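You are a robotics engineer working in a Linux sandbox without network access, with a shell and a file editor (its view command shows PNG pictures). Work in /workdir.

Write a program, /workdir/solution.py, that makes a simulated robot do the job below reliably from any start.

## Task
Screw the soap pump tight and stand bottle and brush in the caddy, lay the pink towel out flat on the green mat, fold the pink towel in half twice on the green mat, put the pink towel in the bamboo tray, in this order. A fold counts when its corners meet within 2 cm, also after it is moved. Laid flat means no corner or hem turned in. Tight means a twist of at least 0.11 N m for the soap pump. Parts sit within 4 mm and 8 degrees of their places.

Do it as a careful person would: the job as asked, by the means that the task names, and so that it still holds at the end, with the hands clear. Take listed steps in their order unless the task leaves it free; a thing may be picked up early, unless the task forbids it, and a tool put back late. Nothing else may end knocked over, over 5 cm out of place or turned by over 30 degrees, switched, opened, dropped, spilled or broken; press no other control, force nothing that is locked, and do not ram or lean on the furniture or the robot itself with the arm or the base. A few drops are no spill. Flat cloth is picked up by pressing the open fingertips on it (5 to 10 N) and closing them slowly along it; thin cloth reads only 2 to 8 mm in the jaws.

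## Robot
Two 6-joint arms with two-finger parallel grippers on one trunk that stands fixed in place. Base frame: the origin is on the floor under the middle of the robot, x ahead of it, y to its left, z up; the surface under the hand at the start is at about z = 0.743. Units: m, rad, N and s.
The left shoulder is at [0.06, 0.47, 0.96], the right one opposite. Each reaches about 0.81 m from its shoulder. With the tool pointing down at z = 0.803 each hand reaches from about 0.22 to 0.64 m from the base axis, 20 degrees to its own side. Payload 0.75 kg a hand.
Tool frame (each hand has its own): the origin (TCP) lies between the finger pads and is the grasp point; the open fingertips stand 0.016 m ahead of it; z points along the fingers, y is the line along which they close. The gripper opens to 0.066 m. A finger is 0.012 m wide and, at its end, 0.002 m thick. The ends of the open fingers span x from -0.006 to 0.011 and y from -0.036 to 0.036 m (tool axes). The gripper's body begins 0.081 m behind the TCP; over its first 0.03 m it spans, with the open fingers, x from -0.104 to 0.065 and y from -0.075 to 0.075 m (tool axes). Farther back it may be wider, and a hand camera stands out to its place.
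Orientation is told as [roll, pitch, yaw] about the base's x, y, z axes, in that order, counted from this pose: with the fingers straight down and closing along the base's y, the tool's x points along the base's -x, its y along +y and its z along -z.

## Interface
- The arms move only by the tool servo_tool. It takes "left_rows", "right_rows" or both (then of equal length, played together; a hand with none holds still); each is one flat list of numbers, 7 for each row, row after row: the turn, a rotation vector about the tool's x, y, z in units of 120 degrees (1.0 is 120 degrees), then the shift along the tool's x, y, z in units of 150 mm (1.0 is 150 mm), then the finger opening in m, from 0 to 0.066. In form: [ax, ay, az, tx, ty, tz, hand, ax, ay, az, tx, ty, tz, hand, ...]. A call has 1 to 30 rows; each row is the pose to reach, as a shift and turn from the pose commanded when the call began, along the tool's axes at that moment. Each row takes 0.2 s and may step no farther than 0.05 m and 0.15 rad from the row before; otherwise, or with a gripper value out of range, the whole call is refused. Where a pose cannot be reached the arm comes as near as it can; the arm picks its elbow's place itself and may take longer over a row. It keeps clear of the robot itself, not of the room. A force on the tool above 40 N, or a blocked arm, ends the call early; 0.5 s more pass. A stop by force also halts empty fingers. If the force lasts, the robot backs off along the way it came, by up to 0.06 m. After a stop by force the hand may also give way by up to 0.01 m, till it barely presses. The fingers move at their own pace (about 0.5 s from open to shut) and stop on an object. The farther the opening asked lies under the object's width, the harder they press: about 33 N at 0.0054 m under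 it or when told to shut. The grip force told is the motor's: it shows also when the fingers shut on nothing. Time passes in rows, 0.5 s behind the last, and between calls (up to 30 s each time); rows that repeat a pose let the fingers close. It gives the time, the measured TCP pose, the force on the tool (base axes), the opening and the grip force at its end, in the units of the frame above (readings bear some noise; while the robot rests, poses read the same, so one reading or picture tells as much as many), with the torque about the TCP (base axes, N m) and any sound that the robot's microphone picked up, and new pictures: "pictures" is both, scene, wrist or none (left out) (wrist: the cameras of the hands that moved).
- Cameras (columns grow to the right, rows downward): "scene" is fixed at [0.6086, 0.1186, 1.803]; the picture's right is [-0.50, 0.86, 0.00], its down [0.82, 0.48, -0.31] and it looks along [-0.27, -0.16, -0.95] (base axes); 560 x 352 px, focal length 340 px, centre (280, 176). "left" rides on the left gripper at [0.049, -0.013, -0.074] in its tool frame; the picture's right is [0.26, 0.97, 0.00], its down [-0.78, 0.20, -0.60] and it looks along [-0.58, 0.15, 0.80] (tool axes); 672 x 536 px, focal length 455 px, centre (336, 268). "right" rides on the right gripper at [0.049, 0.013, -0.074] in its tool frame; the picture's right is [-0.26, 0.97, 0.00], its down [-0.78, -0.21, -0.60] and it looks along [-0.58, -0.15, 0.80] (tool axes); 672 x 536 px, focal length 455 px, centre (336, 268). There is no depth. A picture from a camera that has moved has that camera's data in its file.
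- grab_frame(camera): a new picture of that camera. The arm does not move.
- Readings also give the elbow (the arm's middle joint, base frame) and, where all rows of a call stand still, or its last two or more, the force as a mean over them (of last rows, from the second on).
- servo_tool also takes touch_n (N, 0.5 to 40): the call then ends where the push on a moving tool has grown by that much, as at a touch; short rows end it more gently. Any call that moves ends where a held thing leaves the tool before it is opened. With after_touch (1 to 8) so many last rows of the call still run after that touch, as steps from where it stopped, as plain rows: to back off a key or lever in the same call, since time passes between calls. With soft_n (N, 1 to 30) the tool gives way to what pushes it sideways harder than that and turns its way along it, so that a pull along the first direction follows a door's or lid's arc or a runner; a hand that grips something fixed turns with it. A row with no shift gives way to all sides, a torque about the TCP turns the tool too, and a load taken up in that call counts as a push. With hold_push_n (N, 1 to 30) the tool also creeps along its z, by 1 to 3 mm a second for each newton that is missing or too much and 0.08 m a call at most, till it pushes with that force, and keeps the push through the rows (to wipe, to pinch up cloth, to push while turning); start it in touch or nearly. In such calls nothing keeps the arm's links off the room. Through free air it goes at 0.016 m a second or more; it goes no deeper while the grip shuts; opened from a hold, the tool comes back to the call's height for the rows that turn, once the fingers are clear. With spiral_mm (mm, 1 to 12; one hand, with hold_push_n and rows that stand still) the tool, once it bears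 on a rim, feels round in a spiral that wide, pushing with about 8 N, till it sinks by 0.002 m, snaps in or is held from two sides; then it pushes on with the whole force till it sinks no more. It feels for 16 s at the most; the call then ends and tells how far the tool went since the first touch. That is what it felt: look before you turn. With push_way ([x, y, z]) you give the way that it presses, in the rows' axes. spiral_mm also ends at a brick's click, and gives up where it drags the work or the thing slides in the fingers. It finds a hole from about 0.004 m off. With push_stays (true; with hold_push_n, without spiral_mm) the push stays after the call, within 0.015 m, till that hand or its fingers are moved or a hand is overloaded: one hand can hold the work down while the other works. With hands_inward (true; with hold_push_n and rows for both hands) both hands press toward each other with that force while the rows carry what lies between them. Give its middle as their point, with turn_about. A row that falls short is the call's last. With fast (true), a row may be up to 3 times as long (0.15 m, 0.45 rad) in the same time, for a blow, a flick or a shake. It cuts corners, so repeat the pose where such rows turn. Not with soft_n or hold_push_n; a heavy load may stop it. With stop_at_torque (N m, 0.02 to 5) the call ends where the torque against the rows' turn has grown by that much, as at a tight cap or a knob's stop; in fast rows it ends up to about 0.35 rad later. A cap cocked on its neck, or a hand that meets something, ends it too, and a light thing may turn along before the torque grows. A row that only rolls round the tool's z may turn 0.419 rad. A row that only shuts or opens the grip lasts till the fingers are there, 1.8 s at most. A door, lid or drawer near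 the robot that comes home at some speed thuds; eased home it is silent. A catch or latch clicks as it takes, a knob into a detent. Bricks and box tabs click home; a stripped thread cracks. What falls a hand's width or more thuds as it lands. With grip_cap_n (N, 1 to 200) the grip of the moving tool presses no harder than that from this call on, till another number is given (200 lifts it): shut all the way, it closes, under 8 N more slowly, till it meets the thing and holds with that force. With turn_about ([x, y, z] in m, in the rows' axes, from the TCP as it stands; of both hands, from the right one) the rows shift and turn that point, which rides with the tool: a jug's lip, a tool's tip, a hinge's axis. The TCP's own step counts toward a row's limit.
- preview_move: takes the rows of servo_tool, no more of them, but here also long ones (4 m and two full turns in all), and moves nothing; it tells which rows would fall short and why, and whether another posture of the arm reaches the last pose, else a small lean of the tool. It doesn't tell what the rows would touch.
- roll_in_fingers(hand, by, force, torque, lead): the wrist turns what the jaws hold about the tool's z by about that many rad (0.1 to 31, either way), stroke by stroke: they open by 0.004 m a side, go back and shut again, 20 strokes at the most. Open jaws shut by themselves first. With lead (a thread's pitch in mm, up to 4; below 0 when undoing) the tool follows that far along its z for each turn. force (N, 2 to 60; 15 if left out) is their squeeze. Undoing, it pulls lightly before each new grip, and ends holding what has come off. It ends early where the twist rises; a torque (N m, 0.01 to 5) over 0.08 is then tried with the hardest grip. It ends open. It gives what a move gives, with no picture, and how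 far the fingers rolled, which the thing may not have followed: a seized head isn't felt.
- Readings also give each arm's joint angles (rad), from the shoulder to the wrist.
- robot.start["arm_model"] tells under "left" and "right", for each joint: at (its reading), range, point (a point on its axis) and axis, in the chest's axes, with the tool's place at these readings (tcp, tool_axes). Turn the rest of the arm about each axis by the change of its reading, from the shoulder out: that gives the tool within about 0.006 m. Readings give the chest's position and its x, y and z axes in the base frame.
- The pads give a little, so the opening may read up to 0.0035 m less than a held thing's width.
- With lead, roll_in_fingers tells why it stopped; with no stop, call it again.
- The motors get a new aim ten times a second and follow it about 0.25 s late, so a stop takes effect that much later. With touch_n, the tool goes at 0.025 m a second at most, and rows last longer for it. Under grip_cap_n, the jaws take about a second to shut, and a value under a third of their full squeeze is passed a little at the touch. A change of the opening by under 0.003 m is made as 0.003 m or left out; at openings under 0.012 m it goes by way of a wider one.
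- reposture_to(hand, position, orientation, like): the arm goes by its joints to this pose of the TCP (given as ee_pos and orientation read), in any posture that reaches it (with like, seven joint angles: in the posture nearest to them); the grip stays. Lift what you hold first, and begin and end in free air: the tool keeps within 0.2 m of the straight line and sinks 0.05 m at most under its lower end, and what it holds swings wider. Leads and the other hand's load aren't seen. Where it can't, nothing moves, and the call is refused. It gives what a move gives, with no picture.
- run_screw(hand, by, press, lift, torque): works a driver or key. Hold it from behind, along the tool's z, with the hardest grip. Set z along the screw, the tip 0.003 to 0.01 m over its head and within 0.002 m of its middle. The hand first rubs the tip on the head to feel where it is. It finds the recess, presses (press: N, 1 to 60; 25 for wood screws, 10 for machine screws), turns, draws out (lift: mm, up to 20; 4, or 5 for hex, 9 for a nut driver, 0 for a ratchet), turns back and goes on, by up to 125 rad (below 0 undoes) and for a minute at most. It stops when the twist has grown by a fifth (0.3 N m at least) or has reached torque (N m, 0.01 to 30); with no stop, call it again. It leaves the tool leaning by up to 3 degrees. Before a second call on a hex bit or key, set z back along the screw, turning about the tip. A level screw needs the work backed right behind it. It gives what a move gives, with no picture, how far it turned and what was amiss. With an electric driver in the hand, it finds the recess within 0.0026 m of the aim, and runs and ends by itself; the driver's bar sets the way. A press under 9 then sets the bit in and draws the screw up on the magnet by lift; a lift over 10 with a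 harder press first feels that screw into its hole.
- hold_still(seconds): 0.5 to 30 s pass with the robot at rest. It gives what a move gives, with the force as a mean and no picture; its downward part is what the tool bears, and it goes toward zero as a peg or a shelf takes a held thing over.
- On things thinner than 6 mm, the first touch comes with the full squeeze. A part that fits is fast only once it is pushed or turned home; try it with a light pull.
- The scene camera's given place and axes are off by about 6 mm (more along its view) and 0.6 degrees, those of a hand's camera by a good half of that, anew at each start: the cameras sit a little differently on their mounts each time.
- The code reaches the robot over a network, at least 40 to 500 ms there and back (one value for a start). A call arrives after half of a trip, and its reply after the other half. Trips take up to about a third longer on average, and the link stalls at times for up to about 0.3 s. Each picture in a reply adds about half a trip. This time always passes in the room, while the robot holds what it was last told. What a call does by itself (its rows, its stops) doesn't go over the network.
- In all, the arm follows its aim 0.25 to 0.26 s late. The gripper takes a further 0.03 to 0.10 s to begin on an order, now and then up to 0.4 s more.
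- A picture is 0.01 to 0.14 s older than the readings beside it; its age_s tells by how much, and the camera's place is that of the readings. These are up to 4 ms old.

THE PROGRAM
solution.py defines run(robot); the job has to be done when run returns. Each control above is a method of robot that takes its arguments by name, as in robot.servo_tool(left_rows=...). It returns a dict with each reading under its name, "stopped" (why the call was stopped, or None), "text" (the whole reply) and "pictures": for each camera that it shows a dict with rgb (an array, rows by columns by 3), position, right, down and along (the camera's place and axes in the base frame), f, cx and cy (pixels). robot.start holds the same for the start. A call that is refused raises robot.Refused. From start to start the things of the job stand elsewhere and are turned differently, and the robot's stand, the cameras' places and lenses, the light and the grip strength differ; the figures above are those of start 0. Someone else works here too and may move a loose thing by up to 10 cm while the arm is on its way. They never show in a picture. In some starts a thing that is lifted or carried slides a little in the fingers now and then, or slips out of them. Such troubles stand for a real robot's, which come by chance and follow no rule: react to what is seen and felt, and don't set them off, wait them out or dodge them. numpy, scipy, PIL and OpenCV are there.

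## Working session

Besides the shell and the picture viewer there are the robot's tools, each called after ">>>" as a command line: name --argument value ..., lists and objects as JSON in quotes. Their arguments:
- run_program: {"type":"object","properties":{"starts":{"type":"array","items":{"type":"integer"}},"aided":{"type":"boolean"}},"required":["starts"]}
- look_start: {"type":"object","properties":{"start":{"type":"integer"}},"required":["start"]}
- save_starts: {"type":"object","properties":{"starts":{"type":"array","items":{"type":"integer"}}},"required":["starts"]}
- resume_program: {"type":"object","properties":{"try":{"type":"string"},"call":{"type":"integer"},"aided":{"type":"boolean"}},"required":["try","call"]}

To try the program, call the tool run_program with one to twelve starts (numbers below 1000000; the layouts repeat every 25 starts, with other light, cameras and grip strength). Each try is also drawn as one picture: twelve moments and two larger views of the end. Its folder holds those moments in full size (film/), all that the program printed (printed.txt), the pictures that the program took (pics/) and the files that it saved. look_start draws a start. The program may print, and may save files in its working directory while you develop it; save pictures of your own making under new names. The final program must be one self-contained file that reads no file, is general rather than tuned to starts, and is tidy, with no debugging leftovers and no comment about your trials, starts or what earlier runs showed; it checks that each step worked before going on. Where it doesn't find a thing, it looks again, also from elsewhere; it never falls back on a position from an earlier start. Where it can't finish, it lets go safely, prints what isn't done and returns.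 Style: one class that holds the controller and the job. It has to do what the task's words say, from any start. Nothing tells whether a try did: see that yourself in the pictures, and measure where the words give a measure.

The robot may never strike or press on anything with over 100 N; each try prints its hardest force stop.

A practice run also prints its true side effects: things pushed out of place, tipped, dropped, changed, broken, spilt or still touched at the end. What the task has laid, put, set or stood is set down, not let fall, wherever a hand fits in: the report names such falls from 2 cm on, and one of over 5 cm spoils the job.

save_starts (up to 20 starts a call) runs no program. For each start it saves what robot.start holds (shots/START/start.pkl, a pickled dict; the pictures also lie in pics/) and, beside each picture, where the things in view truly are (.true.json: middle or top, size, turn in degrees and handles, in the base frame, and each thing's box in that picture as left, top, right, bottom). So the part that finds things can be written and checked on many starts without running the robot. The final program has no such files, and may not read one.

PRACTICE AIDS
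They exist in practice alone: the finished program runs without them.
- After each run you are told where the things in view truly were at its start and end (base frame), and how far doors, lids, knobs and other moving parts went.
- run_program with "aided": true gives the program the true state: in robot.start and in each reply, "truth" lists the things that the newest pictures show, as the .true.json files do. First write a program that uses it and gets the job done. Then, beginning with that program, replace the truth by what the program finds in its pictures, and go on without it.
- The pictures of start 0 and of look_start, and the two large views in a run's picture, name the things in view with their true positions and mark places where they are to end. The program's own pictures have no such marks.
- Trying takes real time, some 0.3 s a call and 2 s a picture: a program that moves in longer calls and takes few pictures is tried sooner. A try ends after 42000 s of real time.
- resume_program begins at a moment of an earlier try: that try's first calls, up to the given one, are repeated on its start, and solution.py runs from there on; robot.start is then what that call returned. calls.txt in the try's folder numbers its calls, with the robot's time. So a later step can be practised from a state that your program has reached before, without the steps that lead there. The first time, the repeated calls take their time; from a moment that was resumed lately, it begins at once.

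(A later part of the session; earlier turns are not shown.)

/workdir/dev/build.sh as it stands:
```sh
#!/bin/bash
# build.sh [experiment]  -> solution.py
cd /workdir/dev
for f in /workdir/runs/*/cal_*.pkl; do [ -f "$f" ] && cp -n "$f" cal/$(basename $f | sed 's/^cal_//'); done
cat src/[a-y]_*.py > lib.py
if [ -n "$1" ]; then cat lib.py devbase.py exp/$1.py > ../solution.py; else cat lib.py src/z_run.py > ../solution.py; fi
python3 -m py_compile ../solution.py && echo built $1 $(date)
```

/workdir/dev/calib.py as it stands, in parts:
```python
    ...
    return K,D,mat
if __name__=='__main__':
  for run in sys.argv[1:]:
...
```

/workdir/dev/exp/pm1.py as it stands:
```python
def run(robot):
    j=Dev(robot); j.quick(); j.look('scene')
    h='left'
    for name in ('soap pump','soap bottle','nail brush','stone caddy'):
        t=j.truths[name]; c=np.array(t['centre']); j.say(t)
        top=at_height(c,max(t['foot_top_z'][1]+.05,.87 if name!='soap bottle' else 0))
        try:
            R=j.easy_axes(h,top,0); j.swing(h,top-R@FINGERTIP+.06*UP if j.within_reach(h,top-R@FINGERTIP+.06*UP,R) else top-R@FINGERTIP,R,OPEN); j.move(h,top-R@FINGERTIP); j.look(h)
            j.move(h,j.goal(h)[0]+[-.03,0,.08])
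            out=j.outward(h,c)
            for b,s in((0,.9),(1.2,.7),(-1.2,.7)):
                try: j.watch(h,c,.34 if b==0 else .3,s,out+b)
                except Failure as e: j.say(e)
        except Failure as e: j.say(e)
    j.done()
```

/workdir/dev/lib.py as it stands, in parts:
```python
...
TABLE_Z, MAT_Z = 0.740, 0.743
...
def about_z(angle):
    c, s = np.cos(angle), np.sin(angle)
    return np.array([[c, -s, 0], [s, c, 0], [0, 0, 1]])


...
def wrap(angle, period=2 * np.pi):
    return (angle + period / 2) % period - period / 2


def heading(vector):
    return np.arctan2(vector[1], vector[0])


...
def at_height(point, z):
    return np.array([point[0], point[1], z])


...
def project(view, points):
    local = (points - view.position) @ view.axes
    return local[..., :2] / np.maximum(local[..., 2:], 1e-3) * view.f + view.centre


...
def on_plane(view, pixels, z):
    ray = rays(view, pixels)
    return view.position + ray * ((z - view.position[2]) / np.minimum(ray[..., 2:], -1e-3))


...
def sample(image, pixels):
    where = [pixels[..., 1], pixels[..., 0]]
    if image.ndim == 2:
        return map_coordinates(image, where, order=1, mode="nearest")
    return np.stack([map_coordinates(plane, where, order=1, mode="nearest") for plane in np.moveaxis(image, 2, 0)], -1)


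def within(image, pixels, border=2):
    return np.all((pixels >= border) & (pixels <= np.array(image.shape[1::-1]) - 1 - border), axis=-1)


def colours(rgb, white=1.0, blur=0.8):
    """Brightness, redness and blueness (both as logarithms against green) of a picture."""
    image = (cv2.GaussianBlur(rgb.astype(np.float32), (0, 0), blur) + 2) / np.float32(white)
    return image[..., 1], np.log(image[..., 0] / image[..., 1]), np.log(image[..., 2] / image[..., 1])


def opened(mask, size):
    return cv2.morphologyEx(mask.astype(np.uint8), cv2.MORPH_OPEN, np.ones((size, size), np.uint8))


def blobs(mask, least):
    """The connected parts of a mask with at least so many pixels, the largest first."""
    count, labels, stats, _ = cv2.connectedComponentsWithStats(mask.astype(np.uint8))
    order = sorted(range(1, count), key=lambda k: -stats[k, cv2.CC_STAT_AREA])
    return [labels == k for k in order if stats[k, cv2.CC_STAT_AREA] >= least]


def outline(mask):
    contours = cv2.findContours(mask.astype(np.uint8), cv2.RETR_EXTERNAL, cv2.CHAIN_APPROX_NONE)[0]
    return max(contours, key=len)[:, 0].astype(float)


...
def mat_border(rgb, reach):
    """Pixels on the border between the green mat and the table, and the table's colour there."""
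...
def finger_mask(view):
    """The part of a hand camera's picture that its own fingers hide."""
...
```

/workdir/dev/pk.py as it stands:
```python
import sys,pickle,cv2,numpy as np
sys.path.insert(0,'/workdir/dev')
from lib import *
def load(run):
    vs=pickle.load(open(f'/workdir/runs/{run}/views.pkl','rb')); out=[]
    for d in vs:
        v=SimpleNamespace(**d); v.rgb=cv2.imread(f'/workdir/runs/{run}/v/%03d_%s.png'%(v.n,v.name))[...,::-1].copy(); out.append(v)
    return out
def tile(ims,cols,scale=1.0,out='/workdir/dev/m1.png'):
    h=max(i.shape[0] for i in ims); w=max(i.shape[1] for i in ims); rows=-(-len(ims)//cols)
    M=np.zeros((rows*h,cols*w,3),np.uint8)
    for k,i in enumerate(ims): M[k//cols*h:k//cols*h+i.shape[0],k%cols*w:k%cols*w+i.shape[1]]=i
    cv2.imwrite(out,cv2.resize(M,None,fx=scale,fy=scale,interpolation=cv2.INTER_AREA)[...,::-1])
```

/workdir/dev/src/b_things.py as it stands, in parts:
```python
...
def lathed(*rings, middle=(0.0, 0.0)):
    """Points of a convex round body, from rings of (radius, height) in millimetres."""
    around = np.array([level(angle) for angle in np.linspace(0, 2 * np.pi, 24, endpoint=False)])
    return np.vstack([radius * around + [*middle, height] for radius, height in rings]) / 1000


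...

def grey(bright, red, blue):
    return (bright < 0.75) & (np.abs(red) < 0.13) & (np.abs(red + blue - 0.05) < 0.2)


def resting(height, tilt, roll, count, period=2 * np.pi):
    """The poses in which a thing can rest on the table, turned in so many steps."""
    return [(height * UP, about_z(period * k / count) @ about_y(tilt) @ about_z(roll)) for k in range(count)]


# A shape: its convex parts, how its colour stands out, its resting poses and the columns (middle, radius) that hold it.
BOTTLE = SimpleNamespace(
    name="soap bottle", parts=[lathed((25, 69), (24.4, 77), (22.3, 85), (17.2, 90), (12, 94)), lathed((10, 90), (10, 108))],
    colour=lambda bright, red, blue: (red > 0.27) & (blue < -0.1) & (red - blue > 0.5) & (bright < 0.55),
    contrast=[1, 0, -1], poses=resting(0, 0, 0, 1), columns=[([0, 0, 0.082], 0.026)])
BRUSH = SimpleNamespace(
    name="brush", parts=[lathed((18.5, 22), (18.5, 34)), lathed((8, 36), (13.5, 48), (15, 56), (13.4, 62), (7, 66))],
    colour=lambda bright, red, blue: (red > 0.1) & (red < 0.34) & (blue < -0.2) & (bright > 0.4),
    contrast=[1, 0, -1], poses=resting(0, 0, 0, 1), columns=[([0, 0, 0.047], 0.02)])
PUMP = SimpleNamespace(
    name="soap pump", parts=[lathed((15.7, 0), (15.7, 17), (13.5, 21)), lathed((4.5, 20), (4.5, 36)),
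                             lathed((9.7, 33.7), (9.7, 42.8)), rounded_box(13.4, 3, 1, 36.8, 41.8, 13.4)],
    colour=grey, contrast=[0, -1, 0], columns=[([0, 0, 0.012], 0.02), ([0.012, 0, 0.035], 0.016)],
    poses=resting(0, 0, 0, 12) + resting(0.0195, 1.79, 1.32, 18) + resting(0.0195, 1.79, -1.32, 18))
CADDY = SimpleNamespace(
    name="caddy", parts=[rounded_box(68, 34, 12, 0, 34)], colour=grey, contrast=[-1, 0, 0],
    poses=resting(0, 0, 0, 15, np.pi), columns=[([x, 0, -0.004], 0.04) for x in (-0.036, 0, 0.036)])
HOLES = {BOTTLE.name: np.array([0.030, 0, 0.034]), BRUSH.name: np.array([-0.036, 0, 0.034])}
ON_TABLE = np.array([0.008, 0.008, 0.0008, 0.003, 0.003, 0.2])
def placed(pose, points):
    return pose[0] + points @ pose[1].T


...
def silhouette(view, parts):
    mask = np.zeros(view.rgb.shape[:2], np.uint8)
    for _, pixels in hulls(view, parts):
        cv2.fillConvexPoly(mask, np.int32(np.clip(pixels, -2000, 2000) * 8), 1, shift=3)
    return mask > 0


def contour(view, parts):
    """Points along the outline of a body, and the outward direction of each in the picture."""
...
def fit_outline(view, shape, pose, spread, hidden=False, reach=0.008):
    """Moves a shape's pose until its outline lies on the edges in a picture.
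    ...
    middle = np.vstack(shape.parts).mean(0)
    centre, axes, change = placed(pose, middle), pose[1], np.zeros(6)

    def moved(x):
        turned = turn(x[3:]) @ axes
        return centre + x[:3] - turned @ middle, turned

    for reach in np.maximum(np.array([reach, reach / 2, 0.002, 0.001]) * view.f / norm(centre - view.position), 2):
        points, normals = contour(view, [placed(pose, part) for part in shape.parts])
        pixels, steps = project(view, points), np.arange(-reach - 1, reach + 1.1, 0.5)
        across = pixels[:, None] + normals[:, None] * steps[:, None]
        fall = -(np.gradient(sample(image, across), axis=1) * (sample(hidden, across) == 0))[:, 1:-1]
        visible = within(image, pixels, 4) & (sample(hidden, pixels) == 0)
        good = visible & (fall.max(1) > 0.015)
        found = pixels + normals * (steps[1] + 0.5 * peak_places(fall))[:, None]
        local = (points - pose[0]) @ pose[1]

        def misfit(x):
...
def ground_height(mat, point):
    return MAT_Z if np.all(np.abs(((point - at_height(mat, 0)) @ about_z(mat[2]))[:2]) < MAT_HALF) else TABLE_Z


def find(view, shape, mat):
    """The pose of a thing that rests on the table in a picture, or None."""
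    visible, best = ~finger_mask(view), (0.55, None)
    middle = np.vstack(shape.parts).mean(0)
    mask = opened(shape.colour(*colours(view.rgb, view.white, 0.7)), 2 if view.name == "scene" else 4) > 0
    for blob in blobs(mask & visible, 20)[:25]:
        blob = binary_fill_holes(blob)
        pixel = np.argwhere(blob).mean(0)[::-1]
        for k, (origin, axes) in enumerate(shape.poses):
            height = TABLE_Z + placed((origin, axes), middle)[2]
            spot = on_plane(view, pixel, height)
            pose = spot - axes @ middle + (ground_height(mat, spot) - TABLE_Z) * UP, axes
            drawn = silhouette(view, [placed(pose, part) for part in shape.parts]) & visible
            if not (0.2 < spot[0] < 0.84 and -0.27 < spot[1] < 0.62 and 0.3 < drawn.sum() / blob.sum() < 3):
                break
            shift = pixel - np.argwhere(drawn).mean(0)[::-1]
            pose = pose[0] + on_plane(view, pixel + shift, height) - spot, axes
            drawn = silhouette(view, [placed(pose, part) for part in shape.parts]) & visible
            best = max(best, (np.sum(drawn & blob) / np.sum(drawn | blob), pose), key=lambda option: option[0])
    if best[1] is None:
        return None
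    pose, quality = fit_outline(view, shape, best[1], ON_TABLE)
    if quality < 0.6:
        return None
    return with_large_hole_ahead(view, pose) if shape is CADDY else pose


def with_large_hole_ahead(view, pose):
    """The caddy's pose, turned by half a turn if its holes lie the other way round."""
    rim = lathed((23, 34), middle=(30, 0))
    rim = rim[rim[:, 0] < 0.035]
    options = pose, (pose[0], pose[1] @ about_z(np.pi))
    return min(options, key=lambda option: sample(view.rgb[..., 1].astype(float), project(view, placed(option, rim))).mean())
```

View /workdir/dev/m1.png

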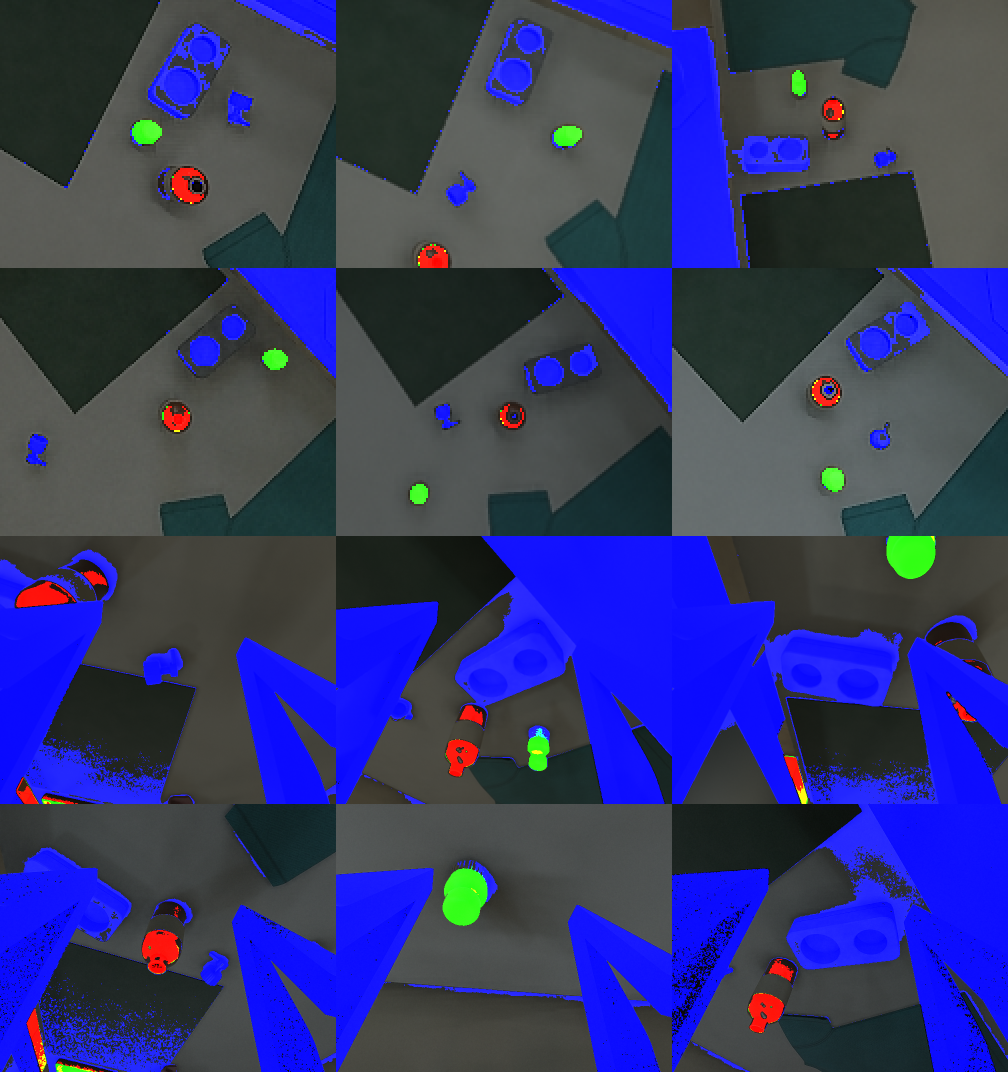

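```bash
cd /workdir/dev; python3 - <<'E'
s=open('src/b_things.py').read()
a=s.index('def grey('); b=s.index('def resting(')
s=s[:a]+'''def grey(bright, red, blue):
    neutral = (np.abs(red) < 0.14) & (np.abs(red + blue - 0.04) < 0.2)
    return [neutral & (bright < limit) for limit in (0.35, 0.47, 0.6, 0.74, 0.88, 1.02)]


def amber(bright, red, blue):
    return [(red - blue > 2 * limit) & (red > limit) & (blue < -0.03) & (bright < 0.9) for limit in (0.13, 0.2, 0.28)]


def wooden(bright, red, blue):
    return [(red - blue > limit) & (red > 0.08) & (red < 0.34) & (red + blue < 0) & (bright > 0.45) for limit in (0.3, 0.42)]


'''+s[b:]
s=s.replace("colour=lambda bright, red, blue: (red > 0.27) & (blue < -0.1) & (red - blue > 0.5) & (bright < 0.55),\n    contrast","masks=amber, contrast")
s=s.replace("colour=lambda bright, red, blue: (red > 0.1) & (red < 0.34) & (blue < -0.2) & (bright > 0.4),\n    contrast","masks=wooden, contrast").replace("colour=grey","masks=grey")
a=s.index('def find('); b=s.index('def with_large')
s=s[:a]+'''def centroid(mask):
    moments = cv2.moments(mask.view(np.uint8), True)
    return np.array([moments["m10"], moments["m01"]]) / max(moments["m00"], 1)


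def match_blob(view, shape, blob, visible, mat):
    """The resting pose whose silhouette covers a blob best, after its overlap with it."""
    middle, pixel, area = np.vstack(shape.parts).mean(0), centroid(blob), np.count_nonzero(blob)
    options = [(0.0, None)]
    for origin, axes in shape.poses:
        height = placed((origin, axes), middle)[2]
        height += ground_height(mat, on_plane(view, pixel, TABLE_Z + height))
        spot = on_plane(view, pixel, height)
        drawn = silhouette(view, [placed((spot - axes @ middle, axes), part) for part in shape.parts]) & visible
        if not (0.2 < spot[0] < 0.84 and -0.27 < spot[1] < 0.62 and 0.4 < np.count_nonzero(drawn) / area < 2.5):
            break
        pose = on_plane(view, 2 * pixel - centroid(drawn), height) - axes @ middle, axes
        drawn = silhouette(view, [placed(pose, part) for part in shape.parts]) & visible
        options.append((np.count_nonzero(drawn & blob) / np.count_nonzero(drawn | blob), pose))
    return max(options, key=lambda option: option[0])


def find(view, shape, mat, hidden=False):
    """The pose of a thing that rests on the table in a picture, or None."""
    visible, options = ~(finger_mask(view) | hidden), []
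    bright, red, blue = colours(view.rgb, view.white, 0.7)
    for mask in shape.masks(bright, red, blue):
        for blob in blobs(opened(mask & visible, 3 if view.name == "scene" else 5), 25)[:12]:
            blob = silhouette_of(blob)
            if shape is not BOTTLE or np.median(red[blob]) > 0.3:
                options.append(match_blob(view, shape, blob, visible, mat))
    options = sorted((option for option in options if option[0] > 0.55), key=lambda option: -option[0])[:3]
    fits = [(overlap, *fit_outline(view, shape, pose, ON_TABLE, hidden)) for overlap, pose in options]
    _, pose, quality = max(fits, key=lambda fit: fit[0] + fit[2], default=(0, None, 0))
    if quality < 0.6:
        return None
    return with_large_hole_ahead(view, pose) if shape is CADDY else pose


def silhouette_of(blob):
    return cv2.fillPoly(np.zeros(blob.shape, np.uint8), [np.int32(outline(blob))], 1) > 0


'''+s[b:]
open('src/b_things.py','w').write(s)
E
./build.sh pm1; cat > /tmp/ft.py <<'E'
import sys,glob,time; sys.path.insert(0,'/workdir/dev')
from pk import *
np.set_printoptions(precision=0,suppress=True,linewidth=170)
N={'stone caddy':CADDY,'soap pump':PUMP,'soap bottle':BOTTLE,'nail brush':BRUSH}
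def rep(v,names):
    T={t['name']:t for t in v.truth}; o=[]; hid=False
    for n in names:
        p=find(v,N[n],v.mat,hid if n=='soap pump' else False)
        if n=='stone caddy' and n in T: hid=silhouette(v,[placed((at_height(T[n]['centre'],.74),about_z(np.radians(T[n]['yaw']+90))),CADDY.parts[0])])
        if p is None:
            vis=n in T and within(v.rgb,project(v,np.array(T[n]['centre'])),20) and sample(finger_mask(v).astype(float),project(v,np.array([T[n]['centre']])))[0]==0
            o.append(n[-5:]+(' NONE' if vis else ' -')); continue
        if n not in T: o.append(n[-5:]+' FALSE %s'%(p[0]*1000)); continue
        c=placed(p,np.array({'soap pump':[.0055,0,.0215],'stone caddy':[0,0,.017]}.get(n,[0,0,.05]))); e=(c-T[n]['centre'])[:2]*1000
        a=''
        if n=='stone caddy': a=' %.0f'%np.degrees(wrap(heading(p[1][:,0])-np.radians(T[n]['yaw']+90)))
        if n=='soap pump': a=' %.0f/%.0f'%(np.degrees(wrap(heading(p[1][:,2 if T[n]['tilt'] else 0])-np.radians(T[n]['yaw']))),np.degrees(np.arccos(p[1][2,2]))-T[n]['tilt'])
        o.append('%s %s%s'%(n[-5:],e,a))
    return o
if __name__=='__main__':
  t=time.time()
  for s in range(12):
    v=[v for v in load(f'013_start{s}') if v.name=='scene' and v.white is not None][0]; v.white=v.white*np.median(mat_border(v.rgb,3)[1][:,1]); print(s,*rep(v,N),sep=' | ')
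  print(time.time()-t)
  for run in('014_start5','014_start9'):
    V=load(run); lv=np.median(np.vstack([mat_border(v.rgb,5)[1] for v in V[1:]])[:,1])
    for v in V[1:]: v.white=v.white*lv; print(v.n,*rep(v,N),sep=' | ')
  print(time.time()-t)
  print([(v.n,v.t,t['centre'][0]) for v in V for t in v.truth if t['name']=='nail brush'][6:])
E
python3 /tmp/ft.py
```

```text
built pm1 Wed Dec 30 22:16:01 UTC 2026
0 | caddy [-4.  0.] 1 |  pump [-4. -0.] -40/-0 | ottle [-4. -1.] | brush [-5.  1.]
1 | caddy [-3.  3.] 0 |  pump [-1.  2.] -56/-0 | ottle [-1.  2.] | brush [-3.  3.]
2 | caddy [2. 3.] 0 |  pump [4. 5.] -42/-0 | ottle [3. 4.] | brush [2. 4.]
3 | caddy [-2.  2.] -0 |  pump [-2.  3.] -55/-0 | ottle [-1.  3.] | brush [-3.  2.]
4 | caddy [ 3. -6.] 0 |  pump [ 1. -6.] -47/-0 | ottle [ 2. -6.] | brush [ 2. -7.]
5 | caddy [-10.  -1.] -5 |  pump [-4. -2.] -64/-0 | ottle [-5.  1.] | brush [-5. -1.]
6 | caddy [ 6. -1.] -1 |  pump [ 5. -3.] -41/-0 | ottle [ 4. -4.] | brush [ 4. -2.]
7 | caddy [11. -1.] -2 |  pump [-6.  4.] 140/-0 | ottle [-2.  0.] | brush [-2.  0.]
8 | caddy NONE |  pump [-3.  3.] -57/-0 | ottle [-4.  2.] | brush [-5.  1.]
9 | caddy [-1.  1.] -2 |  pump [-3.  0.] -42/-0 | ottle [-0. -2.] | brush [-3.  0.]
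10 | caddy [-7.  3.] 0 |  pump [-8.  3.] -51/-0 | ottle [-6.  4.] | brush [-8.  2.]
11 | caddy NONE |  pump [5. 0.] 32/0 | ottle [-2. -0.] | brush [-4.  0.]
6.97486424446106
1 | caddy - |  pump [-7.  1.] -49/-0 | ottle - | brush -
2 | caddy - |  pump [-6.  0.] -48/-0 | ottle [-6.  0.] | brush -
3 | caddy - |  pump [-7.  3.] -48/-0 | ottle - | brush -
4 | caddy - |  pump [-8. -0.] -49/-0 | ottle - | brush -
5 | caddy - |  pump [-6. -0.] -47/-0 | ottle [-6.  1.] | brush -
6 | caddy [-9.  0.] -1 |  pump [-8.  1.] -46/-0 | ottle [-5. -1.] | brush [-6.  1.]
7 | caddy [-8.  1.] 0 |  pump - | ottle [-8.  3.] | brush [-8.  5.]
8 | caddy - |  pump [-7.  0.] -46/-0 | ottle [-9. -1.] | brush [-11.  -1.]
9 | caddy - |  pump - | ottle - | brush [-8.  2.]
10 | caddy - |  pump - | ottle [-4. -2.] | brush [-4. -0.]
11 | caddy - |  pump - | ottle [-8.  2.] | brush [-9.  4.]
12 | caddy [-9.  0.] -0 |  pump [-9.  1.] -45/-0 | ottle [-8. -3.] | brush [-8. -2.]
13 | caddy [ 7. -2.] 0 |  pump [-6.  0.] -49/-0 | ottle - | brush -
14 | caddy NONE |  pump [-8. -9.] -43/-0 | ottle [-6. -2.] | brush -
15 | caddy NONE |  pump [-11.   3.] -60/-0 | ottle [-5.  4.] | brush [-6.  4.]
16 | caddy NONE |  pump - | ottle - | brush [-8. -2.]
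1 | caddy - |  pump [-4.  1.] -49/-0 | ottle - | brush -
2 | caddy - |  pump [ 9. -2.] -50/-0 | ottle [-2.  1.] | brush [3. 2.]
3 | caddy - |  pump [-5.  2.] -49/-0 | ottle - | brush [-2.  5.]
4 | caddy - |  pump [-4.  0.] -49/-0 | ottle - | brush [-3.  1.]
5 | caddy - |  pump [-2.  1.] -49/-0 | ottle [-2.  1.] | brush [0. 3.]
6 | caddy [-2.  0.] -0 |  pump NONE | ottle [ 1. -0.] | brush [8. 1.]
7 | caddy [-4.  1.] 0 |  pump [-5.  2.] -55/-0 | ottle [-4.  3.] | brush [-1.  5.]
8 | caddy - |  pump [-2. -0.] -49/-0 | ottle [-3. -1.] | brush -
9 | caddy - |  pump - | ottle - | brush [-5.  4.]
10 | caddy - |  pump [-1. -0.] -49/-0 | ottle - | brush [4. 1.]
11 | caddy - |  pump [-5.  1.] -50/-0 | ottle - | brush [-2.  3.]
12 | caddy - |  pump [4. 4.] -94/-103 | ottle - | brush [-0. -3.]
13 | caddy [-4.  0.] 0 |  pump [-1.  1.] -48/-0 | ottle [-2.  1.] | brush [-36.   7.]
14 | caddy NONE |  pump NONE | ottle [ 1. -1.] | brush [12. -0.]
15 | caddy [-5.  1.] 0 |  pump - | ottle [-3.  3.] | brush -
16 | caddy [-3. -0.] 0 |  pump - | ottle - | brush -
24.658671140670776
[(6, 35.5, 0.642), (7, 39.0, 0.642), (8, 44.4, 0.642), (9, 49.3, 0.702), (10, 53.9, 0.71), (11, 57.3, 0.71), (12, 62.6, 0.71), (13, 67.8, 0.71), (14, 75.5, 0.71), (15, 79.4, 0.71), (16, 84.7, 0.71)]
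```

```bash
cd /workdir/dev; cat > /tmp/a.py <<'E'
import sys; sys.path.insert(0,'/tmp')
from ft import *
import lib
ims=[]
def dbg(v,z):
    vis=~finger_mask(v); c=colours(v.rgb,v.white,.7); o=[]
    T={t['name']:t for t in v.truth}['stone caddy']; p=np.int32(project(v,np.array(T['centre']))); 
    acc=sum(m.astype(np.uint8) for m in grey(*c)); im=np.hstack([np.pad(x,((200,200),(200,200),(0,0)))[p[1]+200-z:p[1]+200+z,p[0]+200-z:p[0]+200+z] for x in(v.rgb,np.dstack([acc*40]*3))])
    ims.append(cv2.resize(im,(440,220),interpolation=0))
    for m in grey(*c):
        r=[match_blob(v,CADDY,silhouette_of(b),vis,v.mat) for b in blobs(opened(m&vis,3 if v.name=='scene' else 5),25)[:12]]
        r=max(r,key=lambda x:x[0],default=(0,None)); o.append((round(r[0],2),round(fit_outline(v,CADDY,r[1],ON_TABLE)[1],2) if r[1] else None))
    print(o)
for s in (5,7,8,11):
    v=[v for v in load(f'013_start{s}') if v.name=='scene' and v.white is not None][0]; v.white=v.white*np.median(mat_border(v.rgb,3)[1][:,1]); dbg(v,40)
V=load('014_start5'); lv=np.median(np.vstack([mat_border(v.rgb,5)[1] for v in V[1:]])[:,1])
for k in (15,16): v=V[k]; v.white=v.white*lv; dbg(v,180)
tile(ims,3)
E
python3 /tmp/a.py
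```

```text
[(0.0, None), (0.0, None), (0.0, None), (np.float64(0.82), np.float64(0.82)), (0.0, None), (0.0, None)]
[(0.0, None), (0.0, None), (0.0, None), (np.float64(0.63), np.float64(0.65)), (np.float64(0.6), np.float64(0.45)), (np.float64(0.55), np.float64(0.32))]
[(0.0, None), (0.0, None), (0.0, None), (0.0, None), (np.float64(0.7), np.float64(0.49)), (0.0, None)]
[(0.0, None), (0.0, None), (0.0, None), (0.0, None), (0.0, None), (0.0, None)]
[(0.0, None), (0.0, None), (np.float64(0.44), np.float64(0.06)), (0.0, None), (0.0, None), (0.0, None)]
[(0.0, None), (0.0, None), (np.float64(0.44), np.float64(0.22)), (np.float64(0.5), np.float64(0.0)), (0.0, None), (0.0, None)]
```

View /workdir/dev/m1.png

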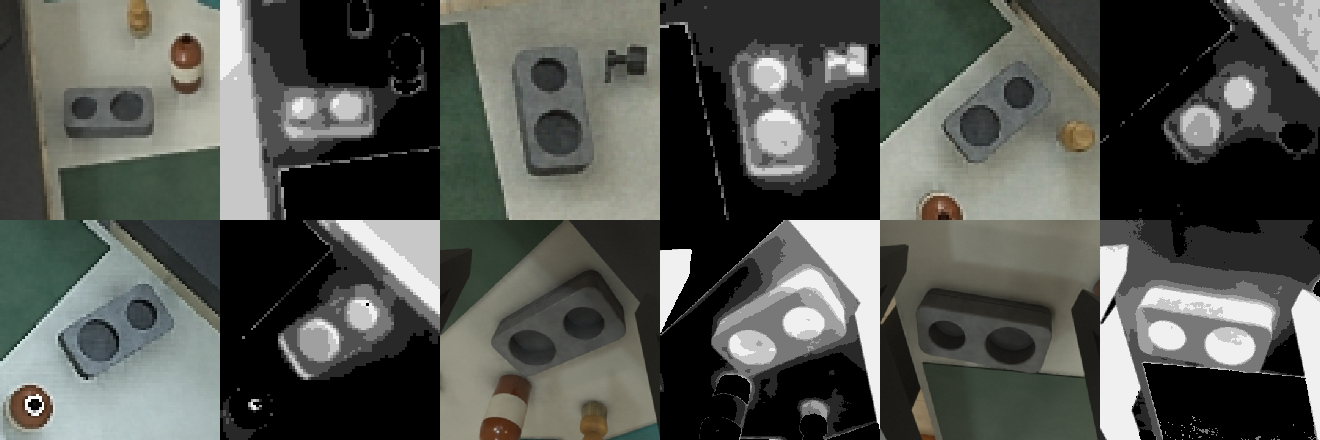

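```bash
cd /workdir/dev; python3 - <<'E'
s=open('src/b_things.py').read()
s=s.replace('''def grey(bright, red, blue):
    neutral = (np.abs(red) < 0.14) & (np.abs(red + blue - 0.04) < 0.2)
    return [neutral & (bright < limit) for limit in (0.35, 0.47, 0.6, 0.74, 0.88, 1.02)]
''','''def black(bright, red, blue):
    neutral = (np.abs(red) < 0.14) & (np.abs(red + blue - 0.04) < 0.2)
    return [neutral & (bright < limit) for limit in (0.3, 0.4, 0.5, 0.62, 0.76, 0.92)]


def slate(bright, red, blue):
    neutral = (np.abs(red) < 0.16) & (np.abs(red + blue - 0.06) < 0.18)
    return [neutral & (bright * np.exp(4 * (red - blue)) < limit) for limit in (0.36, 0.45, 0.55, 0.66, 0.78, 0.92)]
''')
s=s.replace("masks=grey, contrast=[0, -1, 0]","masks=black, contrast=[0, -1, 0]").replace("masks=grey, contrast=[-1, 0, 0],","masks=slate, contrast=[-2.2, 0, 1.2],\n    holes=[lathed((26, 33.5), middle=(30, 0)), lathed((20, 33.5), middle=(-36, 0))],")
s=s.replace('''        points, normals = contour(view, [placed(pose, part) for part in shape.parts])
''','''        groups = [shape.parts] + [[hole] for hole in getattr(shape, "holes", [])]
        points, normals = map(np.vstack, zip(*(contour(view, [placed(pose, part) for part in group]) for group in groups)))
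''')
s=s.replace("    fits = [(overlap, *fit_outline(view, shape, pose, ON_TABLE, hidden)) for overlap, pose in options]","    fits = [(overlap, *fit_outline(view, shape, pose, ON_TABLE, hidden)) for overlap, pose in options]")
s=s.replace("poses=resting(0, 0, 0, 15, np.pi)","poses=resting(0, 0, 0, 15, np.pi)")
s=s.replace('''    fits = [(overlap, *fit''','''    if shape is CADDY:
        options += [(overlap, (pose[0], pose[1] @ about_z(np.pi))) for overlap, pose in options]
    fits = [(overlap, *fit''')
a=s.index("    if quality < 0.6:"); b=s.index("def silhouette_of")
s=s[:a]+"    return pose if quality > 0.6 else None\n\n\n"+s[b:]
s=s[:s.index("def with_large")]
s=s.replace(", count, period=2 * np.pi):",", count, period=2 * np.pi):")
open('src/b_things.py','w').write(s)
E
./build.sh pm1; python3 /tmp/ft.py | cut -c1-60 | grep -v 'caddy - '
```

```text
built pm1 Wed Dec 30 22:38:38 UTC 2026
0 | caddy [-5. -0.] 1 |  pump [-2. -6.] -125/-103 | ottle [-
1 | caddy [-3.  3.] 0 |  pump [-0.  2.] -56/-0 | ottle [-1. 
2 | caddy [2. 3.] 0 |  pump [-5.  5.] -41/-0 | ottle [3. 4.]
3 | caddy [-2.  2.] -0 |  pump [-1.  3.] -55/-0 | ottle [-1.
4 | caddy [ 3. -5.] -0 |  pump [ 2. -7.] -47/-0 | ottle [ 2.
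5 | caddy [-6.  1.] -2 |  pump [-4. -2.] -64/-0 | ottle [-5.
6 | caddy [ 6. -1.] -1 |  pump [ 5. -2.] -41/-0 | ottle [ 4.
7 | caddy [-3.  0.] 1 |  pump [-2.  1.] -43/-0 | ottle [-2. 
8 | caddy [-4.  1.] 0 |  pump [-1. -2.] 22/-103 | ottle [-4.
9 | caddy [-2.  1.] -1 |  pump [ 1. -2.] -60/-103 | ottle [-
10 | caddy [-7.  2.] 0 |  pump [-13.   1.] 57/-103 | ottle [
11 | caddy [-4. -1.] 0 |  pump [5. 0.] 32/0 | ottle [-2. -0.
6.297753572463989
6 | caddy [-8.  0.] -0 |  pump [-9.  1.] -46/-0 | ottle [-5.
7 | caddy [-8.  1.] -0 |  pump - | ottle [-8.  3.] | brush [
12 | caddy [-9. -0.] -0 |  pump [-9.  2.] -45/-0 | ottle [-8
13 | caddy NONE |  pump [-6.  0.] -49/-0 | ottle - | brush -
14 | caddy NONE |  pump [ -7. -10.] -45/-0 | ottle [-6. -2.]
15 | caddy [-7.  0.] 0 |  pump [-11.   3.] -60/-0 | ottle [-
16 | caddy [-8. -1.] -0 |  pump - | ottle - | brush [-8. -2.
6 | caddy [-2.  0.] 0 |  pump NONE | ottle [ 1. -0.] | brush
7 | caddy [-4.  1.] 0 |  pump [-3.  2.] -47/-0 | ottle [-4. 
13 | caddy [-4.  0.] 0 |  pump [-1.  1.] -48/-0 | ottle [-2.
14 | caddy NONE |  pump NONE | ottle [ 1. -1.] | brush [12. 
15 | caddy [-5.  1.] 0 |  pump - | ottle [-3.  3.] | brush -
16 | caddy [-3. -0.] 0 |  pump - | ottle - | brush -
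22.29981827735901
[(6, 35.5, 0.642), (7, 39.0, 0.642), (8, 44.4, 0.642), (9, 4
```

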